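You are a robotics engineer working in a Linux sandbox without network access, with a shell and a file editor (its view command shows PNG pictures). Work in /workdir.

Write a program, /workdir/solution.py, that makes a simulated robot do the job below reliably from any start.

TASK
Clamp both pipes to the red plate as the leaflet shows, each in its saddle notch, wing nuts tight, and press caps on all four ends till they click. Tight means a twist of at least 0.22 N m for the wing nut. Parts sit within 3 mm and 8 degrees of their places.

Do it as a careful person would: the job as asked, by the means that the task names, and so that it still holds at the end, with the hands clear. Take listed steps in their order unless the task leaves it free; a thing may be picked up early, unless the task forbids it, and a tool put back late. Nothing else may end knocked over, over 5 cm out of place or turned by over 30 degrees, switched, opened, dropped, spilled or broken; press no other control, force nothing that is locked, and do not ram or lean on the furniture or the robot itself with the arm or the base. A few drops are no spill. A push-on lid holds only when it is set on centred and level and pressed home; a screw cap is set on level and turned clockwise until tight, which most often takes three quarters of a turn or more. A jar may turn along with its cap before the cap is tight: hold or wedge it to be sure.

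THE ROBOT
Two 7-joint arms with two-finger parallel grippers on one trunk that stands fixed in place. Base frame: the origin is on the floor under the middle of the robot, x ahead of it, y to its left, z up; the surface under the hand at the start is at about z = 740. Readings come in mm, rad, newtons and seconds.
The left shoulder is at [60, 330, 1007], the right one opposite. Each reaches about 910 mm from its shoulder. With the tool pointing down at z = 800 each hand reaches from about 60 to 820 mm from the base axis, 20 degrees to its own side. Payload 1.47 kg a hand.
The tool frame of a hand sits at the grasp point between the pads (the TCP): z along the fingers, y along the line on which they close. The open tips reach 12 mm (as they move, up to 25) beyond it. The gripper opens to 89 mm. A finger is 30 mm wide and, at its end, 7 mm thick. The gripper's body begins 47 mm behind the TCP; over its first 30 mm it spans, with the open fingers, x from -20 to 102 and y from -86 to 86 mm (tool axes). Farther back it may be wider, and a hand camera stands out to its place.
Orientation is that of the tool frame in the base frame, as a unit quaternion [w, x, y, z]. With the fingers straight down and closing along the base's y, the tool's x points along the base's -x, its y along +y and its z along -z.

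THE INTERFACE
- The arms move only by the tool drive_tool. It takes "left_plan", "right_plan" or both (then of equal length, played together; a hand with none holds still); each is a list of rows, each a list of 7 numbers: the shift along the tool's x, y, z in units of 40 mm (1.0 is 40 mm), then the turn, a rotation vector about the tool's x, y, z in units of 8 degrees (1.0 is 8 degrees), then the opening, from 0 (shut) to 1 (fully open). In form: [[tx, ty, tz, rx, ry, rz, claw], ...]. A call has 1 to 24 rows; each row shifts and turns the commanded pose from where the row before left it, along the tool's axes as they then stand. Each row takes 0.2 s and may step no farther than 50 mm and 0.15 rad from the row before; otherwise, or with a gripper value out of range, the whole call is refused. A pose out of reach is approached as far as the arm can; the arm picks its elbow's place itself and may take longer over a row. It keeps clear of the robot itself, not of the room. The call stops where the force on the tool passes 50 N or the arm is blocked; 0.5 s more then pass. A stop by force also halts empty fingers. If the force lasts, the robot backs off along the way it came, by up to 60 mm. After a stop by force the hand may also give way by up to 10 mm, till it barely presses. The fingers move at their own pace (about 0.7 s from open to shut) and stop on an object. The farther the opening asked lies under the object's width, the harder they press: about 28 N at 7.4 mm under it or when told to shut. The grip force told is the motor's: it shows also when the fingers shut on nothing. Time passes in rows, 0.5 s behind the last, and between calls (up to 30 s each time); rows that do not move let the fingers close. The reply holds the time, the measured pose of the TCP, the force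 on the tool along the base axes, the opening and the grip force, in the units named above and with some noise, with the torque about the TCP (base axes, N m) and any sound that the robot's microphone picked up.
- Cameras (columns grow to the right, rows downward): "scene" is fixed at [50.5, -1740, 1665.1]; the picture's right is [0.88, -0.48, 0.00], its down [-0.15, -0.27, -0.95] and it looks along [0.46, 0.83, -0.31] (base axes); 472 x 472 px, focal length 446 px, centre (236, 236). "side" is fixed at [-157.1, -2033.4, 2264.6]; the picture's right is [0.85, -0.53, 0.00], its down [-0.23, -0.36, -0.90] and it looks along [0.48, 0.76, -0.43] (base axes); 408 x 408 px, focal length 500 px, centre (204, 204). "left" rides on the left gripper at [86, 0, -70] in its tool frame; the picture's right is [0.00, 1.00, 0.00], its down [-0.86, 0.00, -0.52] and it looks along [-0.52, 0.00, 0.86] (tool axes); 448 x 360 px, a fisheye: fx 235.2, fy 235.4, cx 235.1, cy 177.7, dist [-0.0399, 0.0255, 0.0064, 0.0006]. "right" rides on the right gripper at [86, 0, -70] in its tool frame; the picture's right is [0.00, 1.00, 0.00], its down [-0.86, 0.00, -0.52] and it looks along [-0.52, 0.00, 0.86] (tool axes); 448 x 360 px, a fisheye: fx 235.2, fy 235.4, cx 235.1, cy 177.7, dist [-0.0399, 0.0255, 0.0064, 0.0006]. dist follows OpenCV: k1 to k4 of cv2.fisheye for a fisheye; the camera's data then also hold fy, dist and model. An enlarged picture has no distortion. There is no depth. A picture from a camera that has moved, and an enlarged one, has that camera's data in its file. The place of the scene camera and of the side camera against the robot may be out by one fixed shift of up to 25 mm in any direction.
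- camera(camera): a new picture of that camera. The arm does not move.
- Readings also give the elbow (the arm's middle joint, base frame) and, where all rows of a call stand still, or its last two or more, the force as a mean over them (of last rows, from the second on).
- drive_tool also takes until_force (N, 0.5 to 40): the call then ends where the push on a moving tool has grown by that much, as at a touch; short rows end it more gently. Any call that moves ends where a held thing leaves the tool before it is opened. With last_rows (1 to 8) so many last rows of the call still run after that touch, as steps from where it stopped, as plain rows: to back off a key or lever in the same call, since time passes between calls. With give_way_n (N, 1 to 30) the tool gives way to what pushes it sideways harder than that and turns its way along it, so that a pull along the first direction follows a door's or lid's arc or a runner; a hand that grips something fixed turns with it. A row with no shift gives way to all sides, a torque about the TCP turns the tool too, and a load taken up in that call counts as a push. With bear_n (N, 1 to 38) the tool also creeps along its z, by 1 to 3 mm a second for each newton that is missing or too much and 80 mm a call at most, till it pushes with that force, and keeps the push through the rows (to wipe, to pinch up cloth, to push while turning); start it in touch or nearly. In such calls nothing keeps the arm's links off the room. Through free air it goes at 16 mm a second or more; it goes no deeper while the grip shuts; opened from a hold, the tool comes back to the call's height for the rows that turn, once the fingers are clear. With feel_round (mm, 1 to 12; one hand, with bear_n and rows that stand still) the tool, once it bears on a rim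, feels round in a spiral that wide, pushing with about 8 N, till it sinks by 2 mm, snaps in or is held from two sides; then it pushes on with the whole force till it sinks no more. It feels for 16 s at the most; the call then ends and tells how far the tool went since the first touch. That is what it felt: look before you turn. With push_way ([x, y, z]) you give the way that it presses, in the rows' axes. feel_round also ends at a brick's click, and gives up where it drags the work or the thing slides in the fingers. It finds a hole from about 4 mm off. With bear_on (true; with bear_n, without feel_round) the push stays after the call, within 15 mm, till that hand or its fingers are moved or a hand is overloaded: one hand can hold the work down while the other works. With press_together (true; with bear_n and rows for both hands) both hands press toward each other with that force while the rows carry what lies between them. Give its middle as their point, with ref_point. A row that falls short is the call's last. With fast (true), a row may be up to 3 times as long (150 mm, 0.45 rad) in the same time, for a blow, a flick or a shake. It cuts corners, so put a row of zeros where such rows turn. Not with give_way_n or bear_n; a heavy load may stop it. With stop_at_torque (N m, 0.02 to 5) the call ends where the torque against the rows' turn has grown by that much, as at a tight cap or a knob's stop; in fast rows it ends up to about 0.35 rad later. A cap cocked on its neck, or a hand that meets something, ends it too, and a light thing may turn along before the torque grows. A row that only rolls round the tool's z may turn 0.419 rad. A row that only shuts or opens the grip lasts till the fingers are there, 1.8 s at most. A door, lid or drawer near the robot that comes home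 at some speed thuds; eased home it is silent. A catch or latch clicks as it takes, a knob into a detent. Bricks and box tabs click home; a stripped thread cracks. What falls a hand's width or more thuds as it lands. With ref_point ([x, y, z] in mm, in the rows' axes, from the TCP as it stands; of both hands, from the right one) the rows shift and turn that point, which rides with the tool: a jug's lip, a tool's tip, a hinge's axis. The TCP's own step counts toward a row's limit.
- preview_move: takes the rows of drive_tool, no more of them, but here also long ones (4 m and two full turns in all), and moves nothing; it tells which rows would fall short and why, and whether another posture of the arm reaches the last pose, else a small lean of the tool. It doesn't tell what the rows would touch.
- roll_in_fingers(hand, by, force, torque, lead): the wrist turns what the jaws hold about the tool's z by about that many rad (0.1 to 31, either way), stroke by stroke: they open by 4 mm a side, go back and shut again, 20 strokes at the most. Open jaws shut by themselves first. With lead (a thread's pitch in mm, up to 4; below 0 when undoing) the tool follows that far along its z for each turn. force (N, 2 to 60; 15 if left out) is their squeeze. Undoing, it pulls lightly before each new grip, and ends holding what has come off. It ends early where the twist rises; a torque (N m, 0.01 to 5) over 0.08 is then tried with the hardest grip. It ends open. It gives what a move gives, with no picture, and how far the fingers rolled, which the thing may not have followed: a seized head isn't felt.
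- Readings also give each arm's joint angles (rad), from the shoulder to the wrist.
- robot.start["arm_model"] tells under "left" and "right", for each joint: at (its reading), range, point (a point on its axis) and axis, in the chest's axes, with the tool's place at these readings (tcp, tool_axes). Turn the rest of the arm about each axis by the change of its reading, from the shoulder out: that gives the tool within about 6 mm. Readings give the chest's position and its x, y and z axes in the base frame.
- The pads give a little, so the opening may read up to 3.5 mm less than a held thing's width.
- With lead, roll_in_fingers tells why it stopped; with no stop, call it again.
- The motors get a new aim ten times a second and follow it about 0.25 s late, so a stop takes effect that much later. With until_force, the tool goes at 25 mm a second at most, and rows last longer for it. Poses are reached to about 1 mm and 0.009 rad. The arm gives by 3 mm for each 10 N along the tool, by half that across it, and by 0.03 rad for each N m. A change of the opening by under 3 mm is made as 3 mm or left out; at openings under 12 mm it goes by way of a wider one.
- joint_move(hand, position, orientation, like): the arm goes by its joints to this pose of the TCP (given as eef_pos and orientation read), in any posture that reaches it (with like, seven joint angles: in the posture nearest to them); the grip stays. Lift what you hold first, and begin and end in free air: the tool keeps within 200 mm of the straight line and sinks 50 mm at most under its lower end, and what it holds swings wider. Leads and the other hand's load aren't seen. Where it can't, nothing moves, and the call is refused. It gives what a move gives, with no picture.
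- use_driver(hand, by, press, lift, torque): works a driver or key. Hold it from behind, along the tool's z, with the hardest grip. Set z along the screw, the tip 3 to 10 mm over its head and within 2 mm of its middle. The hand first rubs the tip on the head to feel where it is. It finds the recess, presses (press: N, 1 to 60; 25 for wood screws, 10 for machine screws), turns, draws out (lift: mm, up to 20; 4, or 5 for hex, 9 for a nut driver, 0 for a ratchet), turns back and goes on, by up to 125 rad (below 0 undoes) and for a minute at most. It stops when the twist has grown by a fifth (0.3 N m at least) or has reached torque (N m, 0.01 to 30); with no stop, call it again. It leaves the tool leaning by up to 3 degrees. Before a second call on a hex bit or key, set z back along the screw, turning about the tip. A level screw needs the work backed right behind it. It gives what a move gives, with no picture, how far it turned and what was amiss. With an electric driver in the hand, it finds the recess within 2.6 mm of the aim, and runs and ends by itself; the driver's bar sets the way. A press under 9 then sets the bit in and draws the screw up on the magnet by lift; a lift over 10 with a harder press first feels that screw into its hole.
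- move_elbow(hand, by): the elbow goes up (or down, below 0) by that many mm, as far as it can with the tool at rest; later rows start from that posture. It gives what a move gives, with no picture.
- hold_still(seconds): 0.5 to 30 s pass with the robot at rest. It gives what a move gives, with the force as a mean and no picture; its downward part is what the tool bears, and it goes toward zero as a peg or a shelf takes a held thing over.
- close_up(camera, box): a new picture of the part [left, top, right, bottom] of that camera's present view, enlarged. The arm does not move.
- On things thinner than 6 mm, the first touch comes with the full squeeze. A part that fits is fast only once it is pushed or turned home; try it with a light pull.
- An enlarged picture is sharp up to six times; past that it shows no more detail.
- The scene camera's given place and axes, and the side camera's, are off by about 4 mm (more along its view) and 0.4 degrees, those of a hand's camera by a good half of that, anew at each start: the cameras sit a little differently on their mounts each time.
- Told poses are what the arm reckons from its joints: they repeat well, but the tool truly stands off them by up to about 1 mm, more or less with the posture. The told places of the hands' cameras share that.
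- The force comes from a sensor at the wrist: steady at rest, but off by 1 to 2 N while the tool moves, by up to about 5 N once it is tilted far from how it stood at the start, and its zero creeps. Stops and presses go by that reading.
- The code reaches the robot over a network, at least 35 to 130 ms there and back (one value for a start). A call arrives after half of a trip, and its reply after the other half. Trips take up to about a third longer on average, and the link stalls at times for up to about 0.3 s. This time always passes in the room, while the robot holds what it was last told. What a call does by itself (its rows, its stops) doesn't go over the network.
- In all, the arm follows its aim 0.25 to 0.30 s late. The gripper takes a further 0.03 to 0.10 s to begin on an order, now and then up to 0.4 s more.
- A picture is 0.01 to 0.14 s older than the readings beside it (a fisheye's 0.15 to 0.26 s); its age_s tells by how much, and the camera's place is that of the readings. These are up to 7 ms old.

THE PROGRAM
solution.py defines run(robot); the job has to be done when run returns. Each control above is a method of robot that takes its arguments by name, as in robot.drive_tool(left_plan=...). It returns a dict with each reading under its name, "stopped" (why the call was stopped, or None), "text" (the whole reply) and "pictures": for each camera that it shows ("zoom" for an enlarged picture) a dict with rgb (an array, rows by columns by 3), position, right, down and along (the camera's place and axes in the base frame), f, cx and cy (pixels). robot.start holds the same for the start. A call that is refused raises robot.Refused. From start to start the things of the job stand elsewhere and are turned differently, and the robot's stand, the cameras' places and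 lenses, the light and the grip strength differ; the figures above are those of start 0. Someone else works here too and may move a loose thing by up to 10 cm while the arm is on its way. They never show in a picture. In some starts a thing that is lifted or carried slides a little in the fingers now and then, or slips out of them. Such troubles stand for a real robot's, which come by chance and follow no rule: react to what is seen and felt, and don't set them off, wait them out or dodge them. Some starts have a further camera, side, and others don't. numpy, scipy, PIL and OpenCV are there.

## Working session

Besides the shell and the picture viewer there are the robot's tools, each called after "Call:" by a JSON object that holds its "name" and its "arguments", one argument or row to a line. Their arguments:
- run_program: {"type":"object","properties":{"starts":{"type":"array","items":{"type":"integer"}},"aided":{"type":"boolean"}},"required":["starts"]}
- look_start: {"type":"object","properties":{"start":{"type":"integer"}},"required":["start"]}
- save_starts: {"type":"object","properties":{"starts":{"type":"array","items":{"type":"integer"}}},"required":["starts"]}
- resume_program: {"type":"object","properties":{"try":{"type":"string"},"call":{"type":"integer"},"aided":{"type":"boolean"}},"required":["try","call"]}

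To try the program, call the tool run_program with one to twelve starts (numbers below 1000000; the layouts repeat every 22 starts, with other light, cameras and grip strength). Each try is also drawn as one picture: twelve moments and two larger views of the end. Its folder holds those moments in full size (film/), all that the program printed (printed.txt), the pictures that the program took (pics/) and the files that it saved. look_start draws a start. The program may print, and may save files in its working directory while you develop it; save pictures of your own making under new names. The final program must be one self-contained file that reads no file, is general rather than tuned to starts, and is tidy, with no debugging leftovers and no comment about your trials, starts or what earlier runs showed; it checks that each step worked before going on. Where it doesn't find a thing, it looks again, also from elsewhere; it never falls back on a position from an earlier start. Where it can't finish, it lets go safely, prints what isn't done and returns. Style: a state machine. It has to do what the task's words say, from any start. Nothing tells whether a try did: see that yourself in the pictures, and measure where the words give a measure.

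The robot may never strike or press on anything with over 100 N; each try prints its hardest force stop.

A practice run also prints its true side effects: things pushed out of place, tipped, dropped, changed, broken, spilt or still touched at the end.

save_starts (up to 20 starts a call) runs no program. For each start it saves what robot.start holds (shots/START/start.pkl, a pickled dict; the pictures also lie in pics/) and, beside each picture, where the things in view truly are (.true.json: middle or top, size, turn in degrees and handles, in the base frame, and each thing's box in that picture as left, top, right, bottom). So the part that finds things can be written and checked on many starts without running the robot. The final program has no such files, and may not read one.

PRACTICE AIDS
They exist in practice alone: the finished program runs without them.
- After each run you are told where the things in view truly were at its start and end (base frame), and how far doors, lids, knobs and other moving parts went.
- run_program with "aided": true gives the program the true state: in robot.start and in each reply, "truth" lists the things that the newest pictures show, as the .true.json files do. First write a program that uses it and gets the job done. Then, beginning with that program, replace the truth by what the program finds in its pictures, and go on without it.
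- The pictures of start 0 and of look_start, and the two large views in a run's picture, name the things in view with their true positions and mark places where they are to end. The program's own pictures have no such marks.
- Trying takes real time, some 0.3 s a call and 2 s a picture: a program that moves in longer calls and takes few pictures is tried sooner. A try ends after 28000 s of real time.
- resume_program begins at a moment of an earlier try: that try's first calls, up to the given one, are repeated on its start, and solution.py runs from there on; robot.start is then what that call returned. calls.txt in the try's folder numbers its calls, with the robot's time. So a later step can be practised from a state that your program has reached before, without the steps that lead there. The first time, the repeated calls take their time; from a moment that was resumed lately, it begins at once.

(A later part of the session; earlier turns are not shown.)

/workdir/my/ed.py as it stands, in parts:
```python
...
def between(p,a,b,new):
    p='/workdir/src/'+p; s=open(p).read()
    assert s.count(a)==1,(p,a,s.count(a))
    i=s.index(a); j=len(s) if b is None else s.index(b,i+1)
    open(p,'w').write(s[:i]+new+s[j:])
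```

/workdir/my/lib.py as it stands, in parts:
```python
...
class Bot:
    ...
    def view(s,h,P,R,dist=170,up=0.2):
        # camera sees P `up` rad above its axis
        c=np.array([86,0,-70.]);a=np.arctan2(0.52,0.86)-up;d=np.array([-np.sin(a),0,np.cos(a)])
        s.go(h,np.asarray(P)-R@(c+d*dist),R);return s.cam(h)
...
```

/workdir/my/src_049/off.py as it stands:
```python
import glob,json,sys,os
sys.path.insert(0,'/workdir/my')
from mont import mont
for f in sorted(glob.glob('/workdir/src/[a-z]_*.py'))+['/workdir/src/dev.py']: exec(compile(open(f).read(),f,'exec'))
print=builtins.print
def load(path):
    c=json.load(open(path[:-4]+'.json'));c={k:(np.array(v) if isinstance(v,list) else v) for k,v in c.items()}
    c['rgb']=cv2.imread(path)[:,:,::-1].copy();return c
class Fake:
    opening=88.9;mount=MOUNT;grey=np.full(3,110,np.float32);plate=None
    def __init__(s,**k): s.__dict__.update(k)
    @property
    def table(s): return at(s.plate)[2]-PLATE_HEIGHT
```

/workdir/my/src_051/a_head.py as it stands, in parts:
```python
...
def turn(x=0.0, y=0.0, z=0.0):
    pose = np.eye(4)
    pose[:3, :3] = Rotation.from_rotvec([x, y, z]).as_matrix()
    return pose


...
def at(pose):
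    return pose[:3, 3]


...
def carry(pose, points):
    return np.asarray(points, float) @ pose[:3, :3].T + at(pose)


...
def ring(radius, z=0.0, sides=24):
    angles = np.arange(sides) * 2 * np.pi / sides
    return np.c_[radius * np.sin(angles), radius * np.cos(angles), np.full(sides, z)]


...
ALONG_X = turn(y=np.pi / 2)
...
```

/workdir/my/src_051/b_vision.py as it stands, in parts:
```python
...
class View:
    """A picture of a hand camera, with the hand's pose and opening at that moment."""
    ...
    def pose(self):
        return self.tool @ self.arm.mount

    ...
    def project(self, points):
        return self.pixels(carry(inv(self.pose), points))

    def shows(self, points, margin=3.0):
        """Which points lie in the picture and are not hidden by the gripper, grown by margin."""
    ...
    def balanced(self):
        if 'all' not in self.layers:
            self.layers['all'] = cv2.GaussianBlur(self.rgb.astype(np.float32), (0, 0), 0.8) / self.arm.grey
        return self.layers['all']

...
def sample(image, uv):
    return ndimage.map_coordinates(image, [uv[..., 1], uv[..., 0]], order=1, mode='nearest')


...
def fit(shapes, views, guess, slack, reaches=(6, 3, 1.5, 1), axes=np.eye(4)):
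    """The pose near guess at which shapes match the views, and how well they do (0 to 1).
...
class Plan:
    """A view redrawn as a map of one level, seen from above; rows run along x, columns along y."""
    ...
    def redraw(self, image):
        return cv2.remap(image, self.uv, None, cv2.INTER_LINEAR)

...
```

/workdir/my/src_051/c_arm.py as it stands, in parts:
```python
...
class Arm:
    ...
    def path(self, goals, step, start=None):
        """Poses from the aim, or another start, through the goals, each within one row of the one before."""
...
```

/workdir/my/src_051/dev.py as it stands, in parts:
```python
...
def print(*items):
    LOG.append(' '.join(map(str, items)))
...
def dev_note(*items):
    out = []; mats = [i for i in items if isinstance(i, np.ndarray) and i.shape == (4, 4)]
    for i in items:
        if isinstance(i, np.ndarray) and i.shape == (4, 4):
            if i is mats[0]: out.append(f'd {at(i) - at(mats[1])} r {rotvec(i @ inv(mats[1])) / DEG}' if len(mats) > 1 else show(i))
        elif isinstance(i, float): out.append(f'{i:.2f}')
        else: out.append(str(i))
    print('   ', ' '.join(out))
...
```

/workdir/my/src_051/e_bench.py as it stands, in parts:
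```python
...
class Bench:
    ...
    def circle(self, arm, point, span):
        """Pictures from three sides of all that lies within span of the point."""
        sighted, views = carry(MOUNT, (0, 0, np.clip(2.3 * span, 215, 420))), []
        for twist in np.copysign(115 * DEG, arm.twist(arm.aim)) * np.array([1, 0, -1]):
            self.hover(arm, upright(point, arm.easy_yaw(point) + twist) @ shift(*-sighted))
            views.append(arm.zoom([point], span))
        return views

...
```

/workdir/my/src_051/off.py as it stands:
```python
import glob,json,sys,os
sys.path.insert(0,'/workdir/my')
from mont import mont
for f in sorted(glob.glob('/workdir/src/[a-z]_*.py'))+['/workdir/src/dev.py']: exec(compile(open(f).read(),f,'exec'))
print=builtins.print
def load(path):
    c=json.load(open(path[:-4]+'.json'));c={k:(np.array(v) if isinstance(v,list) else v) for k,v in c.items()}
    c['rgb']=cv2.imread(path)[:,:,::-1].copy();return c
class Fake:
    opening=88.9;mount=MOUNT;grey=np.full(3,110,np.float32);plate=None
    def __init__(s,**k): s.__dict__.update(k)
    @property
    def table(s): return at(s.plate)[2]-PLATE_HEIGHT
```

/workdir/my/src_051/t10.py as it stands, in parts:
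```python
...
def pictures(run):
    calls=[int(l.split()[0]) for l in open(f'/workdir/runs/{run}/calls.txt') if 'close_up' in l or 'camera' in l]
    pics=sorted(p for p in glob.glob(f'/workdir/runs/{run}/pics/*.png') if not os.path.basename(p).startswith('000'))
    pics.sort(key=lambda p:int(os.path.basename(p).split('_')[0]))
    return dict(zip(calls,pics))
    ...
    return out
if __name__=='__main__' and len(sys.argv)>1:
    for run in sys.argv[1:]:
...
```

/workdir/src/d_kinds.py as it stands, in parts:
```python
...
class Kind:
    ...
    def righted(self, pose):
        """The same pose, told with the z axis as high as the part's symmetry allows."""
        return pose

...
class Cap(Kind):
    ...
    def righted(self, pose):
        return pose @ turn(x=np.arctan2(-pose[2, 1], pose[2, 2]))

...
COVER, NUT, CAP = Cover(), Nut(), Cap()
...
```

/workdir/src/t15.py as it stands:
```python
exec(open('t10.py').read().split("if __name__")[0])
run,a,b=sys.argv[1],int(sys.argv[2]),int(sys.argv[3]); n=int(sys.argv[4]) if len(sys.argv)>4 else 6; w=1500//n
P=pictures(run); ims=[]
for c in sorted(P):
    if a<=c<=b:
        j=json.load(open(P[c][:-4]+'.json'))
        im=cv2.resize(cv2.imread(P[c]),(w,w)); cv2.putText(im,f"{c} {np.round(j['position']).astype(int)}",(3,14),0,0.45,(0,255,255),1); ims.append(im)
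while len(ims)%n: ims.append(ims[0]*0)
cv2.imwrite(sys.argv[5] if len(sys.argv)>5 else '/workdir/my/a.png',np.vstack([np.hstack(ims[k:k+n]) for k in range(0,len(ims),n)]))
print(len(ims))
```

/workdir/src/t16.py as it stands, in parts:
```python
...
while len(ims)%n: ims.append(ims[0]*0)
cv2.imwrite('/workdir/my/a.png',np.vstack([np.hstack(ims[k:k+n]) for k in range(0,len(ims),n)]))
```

```bash
cd /workdir/src; python3 - <<'EOF'
import sys
sys.path.insert(0,'/workdir/my'); from ed import *
between('d_kinds.py','    def right_way_round(self, view, pose):','    def righted(self, pose):\n        return pose @ turn(x=np.arctan2','''    def hollow(self, view, pose, end):
        """Whether the cap's end (1 or -1) shows as a mouth; all colours count, as glare may wash one of them out."""
        rings = [view.project(carry(pose @ ALONG_X, ring(radius, 10 * end, 36))) for radius in (6.5, 8.9)]
        inner, rim = (np.log([sample(channel, uv) + 0.3 for channel in cv2.split(view.balanced())]) for uv in rings)
        dev_note('mouth', end, float(np.median(np.abs(inner - rim).sum(axis=0))))
        return np.median(np.abs(inner - rim).sum(axis=0)) > 0.22

    def right_way_round(self, view, pose):
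        """Whether the end that faces the camera is open or shut as the pose has it."""
        end = np.sign((at(view.pose) - at(pose)) @ pose[:3, 0])
        return self.hollow(view, pose, end) == (end > 0)

''')
EOF
sed -n 240,285p d_kinds.py; cat /workdir/my/ed.py; ls /workdir/runs/041_start214 | head -8; grep -n "DROP cap" -A400 /workdir/runs/041_start214/log.txt | cut -c1-170 | grep -v "^[0-9]*-  *File\|Traceback" | head -150
```

```text
class Cap(Kind):
    """Its frame lies in its middle, with x toward the open end."""

    name = 'cap'
    shapes = [Shape('yellow', [carry(ALONG_X, np.r_[rod(10.45, -9.6, 9.6), rod(9.9, -10.2, 10.2)])])]
    colour = 'cap'
    area = 480.0
    rests = [(shift(z=10.5), np.pi)]
    pinches = [((0, 0, 0), direction, 21) for direction in ((0, 1, 0), (0, 1, 1), (0, 0, 1), (0, -1, 1), (1, 0, 0))]
    rack_height, least_wood = 6.5, 0.45

    def spot(self, plan):
        """Which end is open does not show from above; until it is seen, it is taken to be the far one."""
        return [(score, pose if pose[0, 0] > 0 else pose @ turn(z=np.pi)) for score, pose in super().spot(plan)]

    def hollow(self, view, pose, end):
        """Whether the cap's end (1 or -1) shows as a mouth; all colours count, as glare may wash one of them out."""
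        rings = [view.project(carry(pose @ ALONG_X, ring(radius, 10 * end, 36))) for radius in (6.5, 8.9)]
        inner, rim = (np.log([sample(channel, uv) + 0.3 for channel in cv2.split(view.balanced())]) for uv in rings)
        dev_note('mouth', end, float(np.median(np.abs(inner - rim).sum(axis=0))))
        return np.median(np.abs(inner - rim).sum(axis=0)) > 0.22

    def right_way_round(self, view, pose):
        """Whether the end that faces the camera is open or shut as the pose has it."""
        end = np.sign((at(view.pose) - at(pose)) @ pose[:3, 0])
        return self.hollow(view, pose, end) == (end > 0)

    def righted(self, pose):
        return pose @ turn(x=np.arctan2(-pose[2, 1], pose[2, 2]))

    def grips(self, pose):
        return [grasp((0, 0, 0), yaw, 21, 5.5, offset) for yaw, offset in ((0, -9.5), (np.pi, 9.5))]

    def seats(self, place):
        return [place]


class Cover(Kind):
    name = 'cover plate'
    shapes = [Shape('any', [slab(15, 34.3, 0, COVER_HEIGHT)])]
    colour = 'plain'
    pinches = [((0, y, COVER_HEIGHT / 2), direction, width) for y, direction, width in (
        (0, (0, 1, 0), 68.6), (0, (1, 0, 0), 30), (22, (1, 0, 0), 30), (-22, (1, 0, 0), 30), (0, (0, 0, 1), 4.5))]
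    face = np.array([point for point in grid((-10, 10), (-28, 28), COVER_HEIGHT, 5) if norm(point[:2]) > 9])
    least_score = 0.62
    rack_height, least_wood = 15.5, 0.04
def sub(p,*pairs):
    p='/workdir/src/'+p; s=open(p).read()
    for a,b in zip(pairs[::2],pairs[1::2]):
        assert s.count(a)==1,(p,a,s.count(a))
        s=s.replace(a,b)
    open(p,'w').write(s)
def between(p,a,b,new):
    p='/workdir/src/'+p; s=open(p).read()
    assert s.count(a)==1,(p,a,s.count(a))
    i=s.index(a); j=len(s) if b is None else s.index(b,i+1)
    open(p,'w').write(s[:i]+new+s[j:])
calls.txt
film
film.png
job0078.pkl
job0084.pkl
job0094.pkl
job0100.pkl
job0112.pkl
181:DROP cap right at [ 410. -361.  787.] 11/32
182-start_cap: the right arm was stopped: forced drop
183-[661 t128] recover 
184-[666 t128] search 
185-    inspect cap True 1.00
186-[673 t129] take cap [ 423. -564.  760.] tilt 0 [('r', 21, 14, 1.2)] > start_cap [421. -85. 784.] tilt 0
187-    again cap d [ 0.02  0.   -0.92] r [-0.   -0.   -0.02] 1.00 1.00
188-    mouth 1.00 0.18
189-[679 t131] start_cap 
190-    held cap d [-0.14  0.05 -0.11] r [-0. -0.  0.] 0.79
191-    hexagon d [-1.75  0.37  0.04] r [ 0. -0.  0.] 0.99
192-    touch d [0.   0.   1.46] r [-0. -0.  0.]
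193-    shove [-20.99  -0.27  -0.21] [0. 0. 0.] 
194-    shove [-16.79  -0.27  -0.11] [-0.2  0.  -0.3] 
195-    shove [-12.19  -0.07  -0.21] [-0.5  0.3 -0.2] 
196-    shove [-9.19  0.13 -0.91] [-1.6 -0.6 -0.7] 
197-    shove [-5.49 -0.47 -1.01] [-2.1 -1.3 -3. ] 
198-    shove [-2.69 -0.37 -1.21] [-2.9 -3.2 -4. ] 
199-    shove [ 0.21 -0.37 -0.91] [-6.  -2.2 -1.5] 
200-    shove [ 0.51 -0.27 -1.01] [-12.8  -2.4   2.1] 
201-    shove [ 0.61 -0.37 -1.01] [-14.7  -2.5   2.6] 
202-[699 t133] press_cap 
203-    shove [-13.05   0.    -0.8 ] [0. 0. 0.] 
204-    shove [-8.65  0.   -0.1 ] [-0.5 -0.5 -0.2] 
205-    shove [-4.85  0.5  -0.8 ] [-0.2 -0.4 -0.4] 
206-    shove [-1.55 -0.2   0.  ] [-2.6 -0.2  0.4] 
207-    shove [-1.25  0.1  -0.1 ] [-8.8 -0.9  3.6] 
208-    shove [-1.15  0.3   0.  ] [-15.3  -0.1   5.1] 
209-    shove [0.05 0.   0.4 ] [-21.7  -1.2   6.8] snap
210-    check cap d [-1.51  0.57  1.15] r [-0.    0.    0.14] 0.84
211-    inspect cap True 1.00
212-[717 t135] take cap [ 416. -607.  760.] tilt 0 [('r', 21, 14, 0.0)] > start_cap [ 421. -215.  784.] tilt 0
213-    again cap d [-0.03 -0.12 -0.93] r [-0.   -0.   -0.01] 1.00 1.00
214-    mouth 1.00 0.18
215-[723 t137] start_cap 
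216:DROP cap right at [ 396. -332.  802.] 17/29
217-start_cap: the right arm was stopped: forced drop
218-[727 t137] recover 
219-[732 t137] search 
220-    inspect cap True 1.00
221-[739 t138] take cap [ 413. -333.  753.] tilt 0 [('r', 21, 14, 5.2)] > set_down [406.  17. 751.] tilt 0
222-    again cap d [-0.12  0.07 -1.6 ] r [-0.   -0.   -0.03] 1.00 1.00
223-    mouth 1.00 0.05
224-[742 t140] take cap [ 413. -333.  751.] tilt 0 [('r', 21, 14, 5.5)] > set_down [406.  17. 751.] tilt 0
225-    again cap d [-0.08 -0.01  0.23] r [-0.   -0.    0.02] 1.00 1.00
226-    mouth -1.00 0.04
227-[748 t142] set_down 
228-    inspect cap True 1.00
229-[759 t143] take cap [407.  18. 753.] tilt 0 [('r', 21, 14, 0.0)] > start_cap [ 421. -215.  784.] tilt 0
230-    again cap d [-0.45  0.17 -1.4 ] r [ 0.    0.   -0.16] 1.00 1.00
231-    mouth 1.00 0.00
232-[762 t145] take cap [407.  18. 752.] tilt 0 [('r', 21, 14, 2.3)] > start_cap [ 421. -215.  784.] tilt 0
233-    again cap d [ 0.01 -0.41 -0.65] r [-0.    0.    0.24] 1.00 1.00
234-    mouth 1.00 0.19
235-[769 t147] start_cap 
236-    held cap d [-0.06 -0.01 -0.06] r [-0.  0. -0.] 0.77
237-    hexagon d [-2.14  0.65  0.04] r [ 0. -0.  0.] 1.00
238-    touch d [0.   0.   0.44] r [0. 0. 0.]
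239-    shove [-20.47  -0.08  -0.05] [0. 0. 0.] 
240-    shove [-16.37  -0.28  -0.05] [-0.6  0.1  0.4] 
241-    shove [-12.57   0.42  -0.05] [-0.3  0.4  0.2] 
242-    shove [-8.87 -0.48  0.05] [-0.7  0.   0.6] 
243-    shove [-5.07 -0.48 -0.25] [-1.7 -2.1  1.1] 
244-    shove [-0.97 -0.48 -0.05] [-1.2 -2.3  0.5] 
245-    shove [-0.17 -0.48 -0.15] [-8.4 -3.8  4.6] 
246-    shove [ 0.03 -0.58 -0.25] [-12.5  -2.1   4.6] 
247-    shove [ 0.23 -0.58 -0.25] [-15.6  -1.1   4.6] 
248-[788 t149] press_cap 
249-    shove [-12.11  -0.48  -0.28] [0. 0. 0.] 
250-    shove [-8.61 -0.08  0.52] [-0.2 -0.2 -0.2] 
251-    shove [-4.61  0.52 -0.38] [ 0.   0.1 -0.5] 
252-    shove [-1.11 -0.18 -0.68] [-2.5 -0.1 -0.1] 
253-    shove [-0.91 -0.18 -0.68] [-9.4  0.2  3.4] 
254-    shove [-0.41 -0.18 -0.48] [-17.6   0.    5.8] 
255-    shove [-0.11 -0.18 -0.28] [-24.6   0.1   7.7] 
256-    shove [ 0.69 -0.28  0.02] [-28.6   2.3   8.3] snap
257-    check cap d [-1.48  0.46  0.73] r [-0.    0.    0.16] 0.85
258-    inspect cap True 0.40
259-    seek 0.70 0.70 0.70
260-    fits 0.36 0.95 0.95 0.95 0.95 0.95 0.95 0.95
261-[816 t175] take cap [ 414. -362.  752.] tilt 90 [('r', 21, 14, 9.9)] > set_down [425.  17. 754.] tilt 155
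262-    again cap d [ 0.22 -0.05 -0.03] r [0.   0.   3.92] 0.88 0.85
263-    mouth 1.00 0.23
264-take: the fingers met something on their way to the cap
265-[820 t177] recover 
266-[825 t177] search 
267-    inspect cap True 0.42
268-    seek 0.69 0.69 0.69
269-    fits 0.38 0.96 0.96 0.96 0.96 0.95 0.95 0.95
270-[841 t202] take cap [ 414. -362.  752.] tilt 90 [('r', 21, 14, 9.9)] > set_down [425.  17. 754.] tilt 50
271-    again cap d [-0.27  0.   -0.25] r [-0.    0.    3.43] 1.00 0.88
272-    mouth -1.00 0.33
273-[844 t204] take cap [ 414. -362.  751.] tilt 90 [('r', 21, 14, 10.2)] > set_down [425.  17. 754.] tilt 50
274-    again cap d [ 0.13 -0.    0.34] r [0.   0.   1.92] 0.98 0.87
275-    mouth 1.00 0.35
276-take: the fingers met something on their way to the cap
277-[848 t206] recover 
278-[853 t206] search 
279-    seek 0.58 0.58 0.57
280-    seek 0.66 0.66 0.66
281-    fits 1.00 1.00 1.00 1.00 1.00 1.00 1.00 1.00
282-    found cap [ 414.36 -362.3   751.6 ] rv [ 48.55 -79.87  48.8 ]
283-[871 t230] take cap [ 414. -362.  752.] tilt 90 [('r', 21, 14, 9.9)] > set_down [425.  17. 754.] tilt 155
284-    again cap d [-0.26 -0.01 -0.41] r [-0.   -0.    2.68] 1.00 1.00
285-    mouth 1.00 0.21
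286-take: the fingers met something on their way to the cap
287-[875 t232] recover 
288-[880 t232] search 
289-    inspect cap True 0.40
290-    seek 0.71 0.71 0.71
291-    fits 0.45 1.00 1.00 1.00 1.00 1.00 1.00 1.00
292-[896 t257] take cap [ 414. -362.  751.] tilt 90 [('r', 21, 14, 10.3)] > set_down [425.  17. 754.] tilt 50
293-    again cap d [ 0.25 -0.07  0.57] r [0.   0.   0.79] 1.00 1.00
294-    mouth -1.00 0.41
295-[899 t259] take cap [ 414. -362.  752.] tilt 90 [('r', 21, 14, 9.7)] > set_down [425.  17. 754.] tilt 50
296-    again cap d [-0.34  0.02 -0.13] r [-0.   -0.    2.69] 1.00 1.00
297-    mouth 1.00 0.37
298-[905 t261] set_down 
299-    inspect cap True 1.00
300-[919 t262] take cap [414.  17. 753.] tilt 0 [('r', 21, 14, 0.0)] > start_cap [ 421. -255.  784.] tilt 0
301-    again cap d [0.05 0.1  0.16] r [ 0.   -0.   -0.02] 1.00 1.00
302-    mouth 1.00 0.01
303-[922 t264] take cap [414.  17. 753.] tilt 0 [('r', 21, 14, 2.2)] > start_cap [ 421. -255.  784.] tilt 0
304-    again cap d [-0.96 -0.04 -2.62] r [-0.    0.    0.08] 1.00 1.00
305-    mouth 1.00 0.35
306-[929 t266] start_cap 
307-    held cap d [-0.24 -0.02 -0.21] r [-0.  0. -0.] 0.81
308-    hexagon d [-0.09  0.3   0.03] r [ 0. -0.  0.] 0.99
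309-    touch d [0.   0.   0.17] r [0. 0. 0.]
310-    shove [-20.14  -0.92   0.19] [0. 0. 0.] 
311-    shove [-16.74  -0.32  -0.01] [-0.2  0.2 -0.3] 
312-    shove [-12.64  -0.22   0.19] [-0.3  0.4 -0.5] 
313-    shove [-10.34  -0.32  -0.31] [-3.8 -0.5  1.9] 
314-    shove [-6.04 -0.42 -0.21] [-0.7 -1.9 -2.3] 
315-    shove [-1.34 -0.42 -0.31] [-0.9 -2.1 -0.8] 
316-    shove [-0.54 -0.42 -0.21] [-9.5 -1.1  4.7] 
317-    shove [-0.34 -0.42 -0.11] [-12.5   0.    4.1] 
318-    shove [-0.04 -0.42 -0.21] [-17.1  -1.3   7.2] 
319-[949 t268] press_cap 
320-    check cap d [-0.2   0.21  0.23] r [-0.    0.    0.29] 0.83
321-[952 t269] finish 
322-    final wing nut d [ 0.21  0.7  -0.59] r [ 0.   -0.    2.37] 0.86
323-    final wing nut d [ 0.02 -0.08 -0.68] r [-0.   -0.    1.62] 1.00
324-    final cap d [ 0.64  0.11 -0.33] r [ 0.   -0.    0.53] 0.66
325-    final cap d [1.11 0.14 0.4 ] r [ 0.   -0.    0.44] 0.69
326-    final cap d [1.02 0.4  0.38] r [-0.   -0.    0.61] 0.69
327-    final cap d [0.4  0.15 0.33] r [ 0.   -0.    0.51] 0.70
328-STOP 959 end steps left 0 skipped 0
```

```bash
cd /workdir; cat runs/051_start263/printed.txt; wc -l runs/051_start263/calls.txt; ls runs/051_start263/film; echo; cat runs/051_start261/printed.txt
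```

```text
699 runs/051_start263/calls.txt
00_0s.png
01_43s.png
02_85s.png
03_127s.png
04_188s.png
05_266s.png
06_332s.png
07_468s.png
08_645s.png
09_796s.png
10_931s.png
11_1085s.png
```

View /workdir/runs/051_start263/film.png

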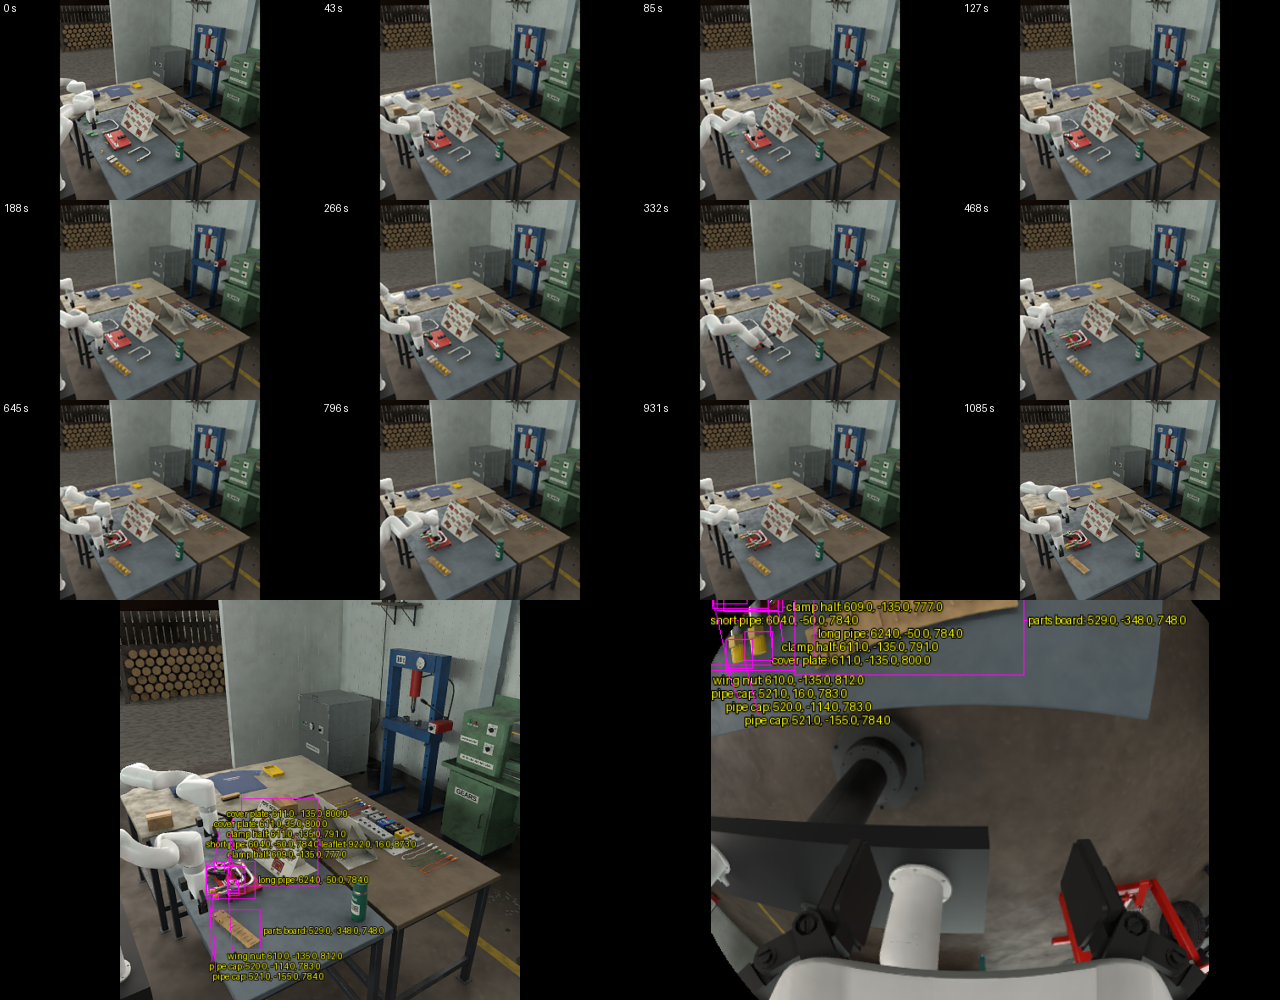

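```bash
cd /workdir/src; cat > t20.py <<'EOF'
exec(open('t10.py').read().split("if __name__")[0])
run=sys.argv[1]; lo=np.array(eval(sys.argv[2])); hi=np.array(eval(sys.argv[3]))
P=pictures(run); ims=[]; n=6; w=250
for c in sorted(P):
    if 'zoom' in P[c]: continue
    pic=load(P[c]); arm=Fake(); v=View(pic,arm)
    mid=np.r_[(lo+hi)/2,748]
    if not v.shows(np.array([mid]))[0]: continue
    plan=Plan(v,748,lo,hi,1.2)
    im=np.dstack([plan.redraw(v.rgb[...,k].astype(np.float32)) for k in (2,1,0)]).clip(0,255).astype(np.uint8)
    im=cv2.resize(im,(w,w)); cv2.putText(im,f"{c}",(3,14),0,0.5,(0,255,255),1)
    cv2.line(im,(w//2,0),(w//2,w),(0,0,255),1); cv2.line(im,(0,w//2),(w,w//2),(0,0,255),1); ims.append(im)
print(len(ims))
while len(ims)%n: ims.append(ims[0]*0)
cv2.imwrite('/workdir/my/a.png',np.vstack([np.hstack(ims[k:k+n]) for k in range(0,len(ims),n)]))
EOF
python3 t20.py 051_start263 "(379,-498)" "(679,-198)"
```

```text
16
```

View /workdir/my/a.png

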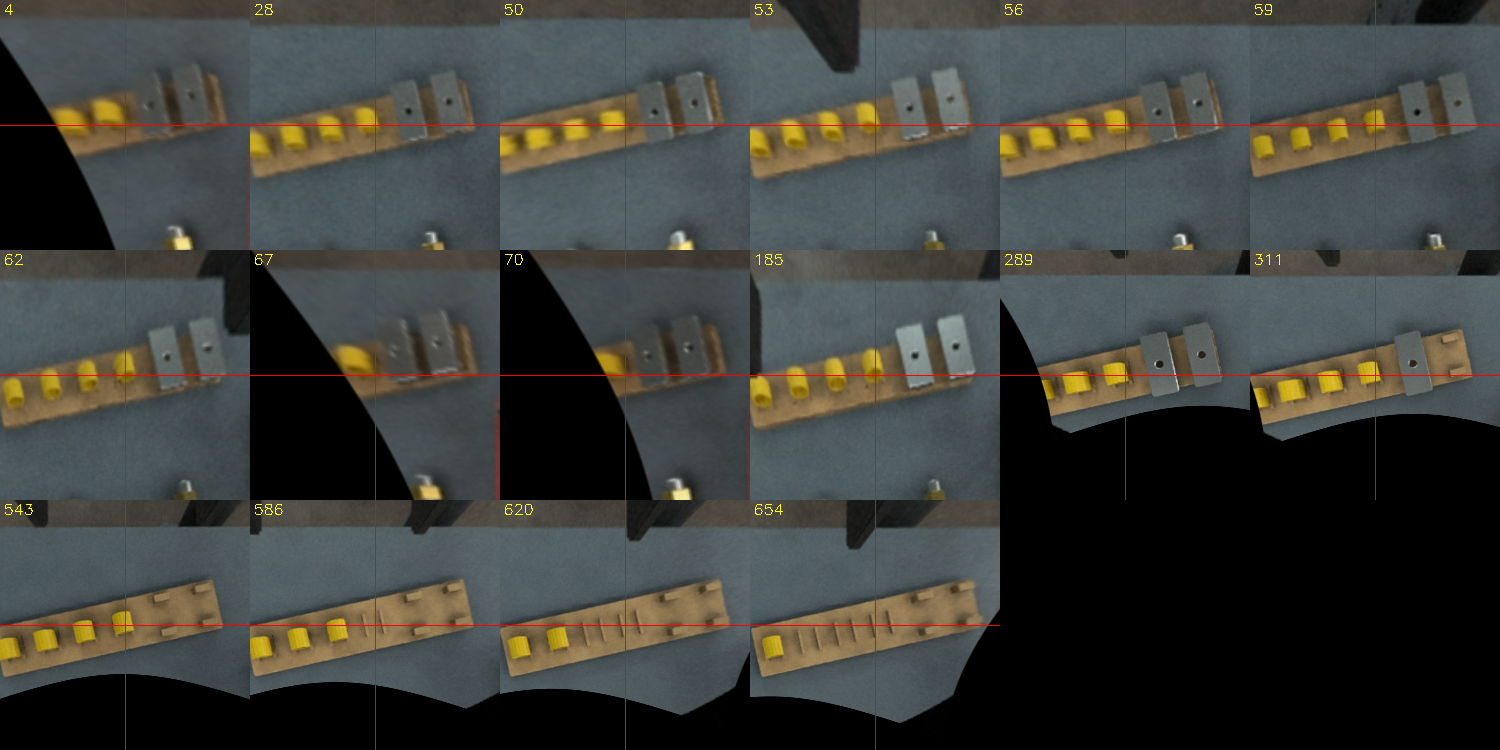

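```bash
cd /workdir/src; python3 t15.py 051_start263 543 699 6; sed -n 586,625p /workdir/runs/051_start263/calls.txt | tr '\n' ';'; grep -n "def travel" -A45 e_bench.py
```

```text
30
586 936.7 s camera;587 937.0 s close_up;588 937.2 s preview_move;589 939.3 s drive_tool;590 939.4 s close_up;591 940.6 s drive_tool;592 942.6 s drive_tool;593 943.8 s drive_tool;594 945.4 s drive_tool;595 951.0 s drive_tool;596 952.8 s drive_tool;597 953.0 s close_up;598 953.1 s close_up;599 955.5 s drive_tool;600 957.5 s drive_tool;601 958.6 s hold_still;602 961.3 s drive_tool;603 962.4 s hold_still;604 963.6 s drive_tool;605 964.9 s drive_tool;606 966.1 s drive_tool;607 967.3 s drive_tool;608 968.5 s drive_tool;609 969.8 s drive_tool;610 971.1 s drive_tool;611 972.1 s drive_tool;612 973.1 s drive_tool;613 974.1 s drive_tool;614 976.0 s drive_tool;615 976.1 s preview_move;616 977.9 s drive_tool;617 978.0 s close_up;618 978.2 s preview_move;619 981.9 s drive_tool;620 982.0 s camera;621 982.2 s close_up;622 982.4 s preview_move;623 984.4 s drive_tool;624 984.5 s close_up;625 985.8 s drive_tool;182:    def travel(self, arm, goal, load=None, opening=None):
183-        """Take the hand, and the points of its load, to the goal: over all parts and round the leaflet."""
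184-        hang = 0 if load is None else max(at(pose)[2] - carry(pose, load)[:, 2].min() - 30 for pose in (arm.aim, goal))
185-        height = max(self.table + TRAVEL_HEIGHT + max(hang, 0), min(at(arm.aim)[2], at(goal)[2]))
186-        up, over = (at_height(pose, max(height, at(pose)[2])) for pose in (arm.aim, goal))
187-        poses, paper = arm.between(up, over, 12), cKDTree(self.leaflet)
188-        near = any(clearance(pose, FULL_OPENING, self.leaflet) < 12
189-                   or load is not None and paper.query(carry(pose, load))[0].min() < 15 for pose in poses)
190-        front = self.leaflet[:, 0].min() - 90
191-        way = [up] + [shift(x=min(0, front - at(pose)[0])) @ pose for pose in (up, over) if near] + [over]
192-        if load is None:
193-            arm.move(*way, goal, opening=opening)
194-        else:
195-            poses = arm.path(way, 20, up)
196-            points = np.r_[load, wireframe([block(*box.T) for box in hand_boxes(arm.opening)])]
197-            heights = ndimage.maximum_filter1d(self.least_heights(poses, points), 3)
198-            heights[-1] = max(heights[-1], at(goal)[2])
199-            arm.move(*map(at_height, poses, heights), goal, step=22)
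200-
201-    def least_heights(self, poses, points):
202-        """How low each tool pose may lie for the points to clear everything; a load kept low cannot fall far."""
203-        def cells(points):
204-            return tuple(np.clip((points[:, :2] + (0, 1000)) / 4, 0, 499).astype(int).T)
205-
206-        things = self.obstacles()
207-        unboxed = [part.cloud[:, 2].max() for part in self.loose if part.kind is not CAP]
208-        tops = np.full((500, 500), min(max(unboxed, default=self.table), self.table + 25))
209-        np.maximum.at(tops, cells(things), things[:, 2])
210-        tops = ndimage.maximum_filter(tops, 9) + 10
211-        clouds = [carry(pose, points) for pose in poses]
212-        return np.array([at(pose)[2] + (tops[cells(cloud)] - cloud[:, 2]).max() for pose, cloud in zip(poses, clouds)])
213-
214-    def park(self, arm):
215-        """Go as far toward home as the arm's posture allows, and the rest of the way by the joints."""
216-        if not arm.parked:
217-            high = at_height(arm.aim, max(at(arm.aim)[2], self.table + 180))
218-            goals = (arm.home, shift(at(arm.home)[0] - at(high)[0]) @ high)
219-            with contextlib.suppress(Trouble):
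220-                self.travel(arm, next((goal for goal in goals if arm.reaches(high, goal)), high))
221-            arm.unwind()
222-
223-    def retire(self, arm):
224-        """Open the hand, draw it back from wherever it is, and park it."""
225-        if not arm.parked:
226-            arm.grip(arm.opening + 8)
227-            back = arm.aim @ shift(z=-30)
```

View /workdir/my/a.png

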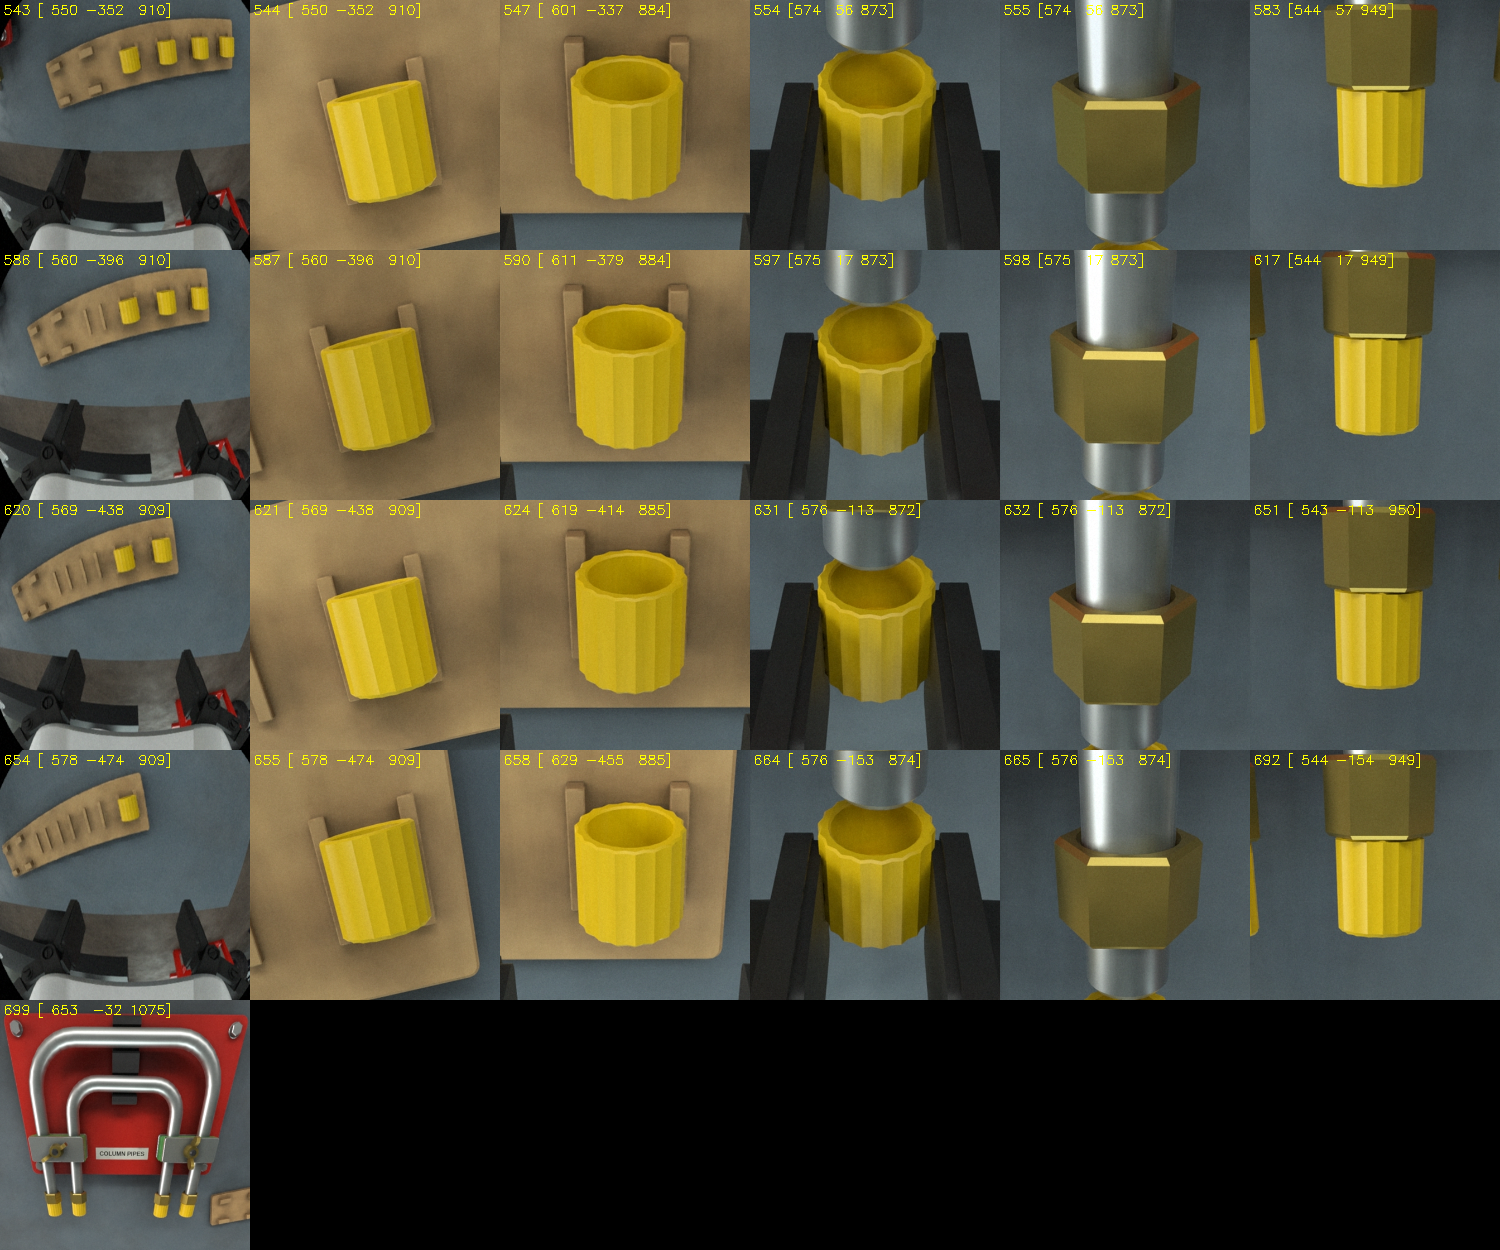

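```bash
cd /workdir/src; cat > t21.py <<'EOF'
exec(open('t10.py').read().split("if __name__")[0])
import pickle
data=pickle.load(open('/workdir/my/mouths_43.pkl','rb'))
P=pictures('051_start263'); ims=[]
for run,c,p,pose,s in data:
    if run=='051_start263' and c in (624,658):
        for cc in (c-3,c):
            v=View(load(P[cc]),Fake(opening=40.)); im=cv2.imread(P[cc]); k=750/im.shape[0]; im=cv2.resize(im,None,fx=k,fy=k,interpolation=cv2.INTER_CUBIC)
            ps,_=fit(CAP.marks,[v],pose,(3,3,0.01,1e-6,1e-6,0.1))
            print(cc,at(ps).round(1),ps[:3,0].round(2))
            for y in (-13.5,-10.5,10.5,13.5):
              for x in (-15,15):
                for z,col in ((-10.5,(0,0,255)),(-7.5,(0,255,0)),(-4.5,(255,0,0))):
                    u=v.project(carry(ps,np.array([(x,y,z)],float)))[0]*k
                    cv2.circle(im,(int(u[0]),int(u[1])),2,col,-1)
            ims.append(im[:750,:750] if im.shape[1]>=750 else cv2.copyMakeBorder(im,0,0,0,750-im.shape[1],0))
cv2.imwrite('/workdir/my/a.png',np.vstack([np.hstack(ims[:2]),np.hstack(ims[2:])]))
EOF
python3 t21.py; grep -n "def tip_reach" -A6 a_head.py; ls ../shots | head -3; python3 - <<'EOF'
import json,glob
f=sorted(glob.glob('/workdir/shots/0/**/*.true.json',recursive=True))
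for p in f[:4]:
    for t in (lambda j:j if isinstance(j,list) else j.get('things',j))(json.load(open(p))):
        if 'board' in str(t) or 'cap' in str(t): print(t)
    print()
    break
EOF
```

```text
621 [ 546.8 -430.2  759.5] [0.98 0.22 0.  ]
624 [ 546.7 -430.   759.5] [0.98 0.22 0.  ]
655 [ 556.7 -471.8  759.4] [0.98 0.22 0.  ]
658 [ 556.5 -471.8  759.4] [0.98 0.22 0.  ]
221:def tip_reach(opening):
222-    """How far the fingertips reach beyond the TCP."""
223-    return np.sqrt(55 ** 2 - (opening / 2 - 9) ** 2) - 30
224-
225-
226-def both_sides(boxes):
227-    boxes = np.array(boxes, float)
0
1
10
```

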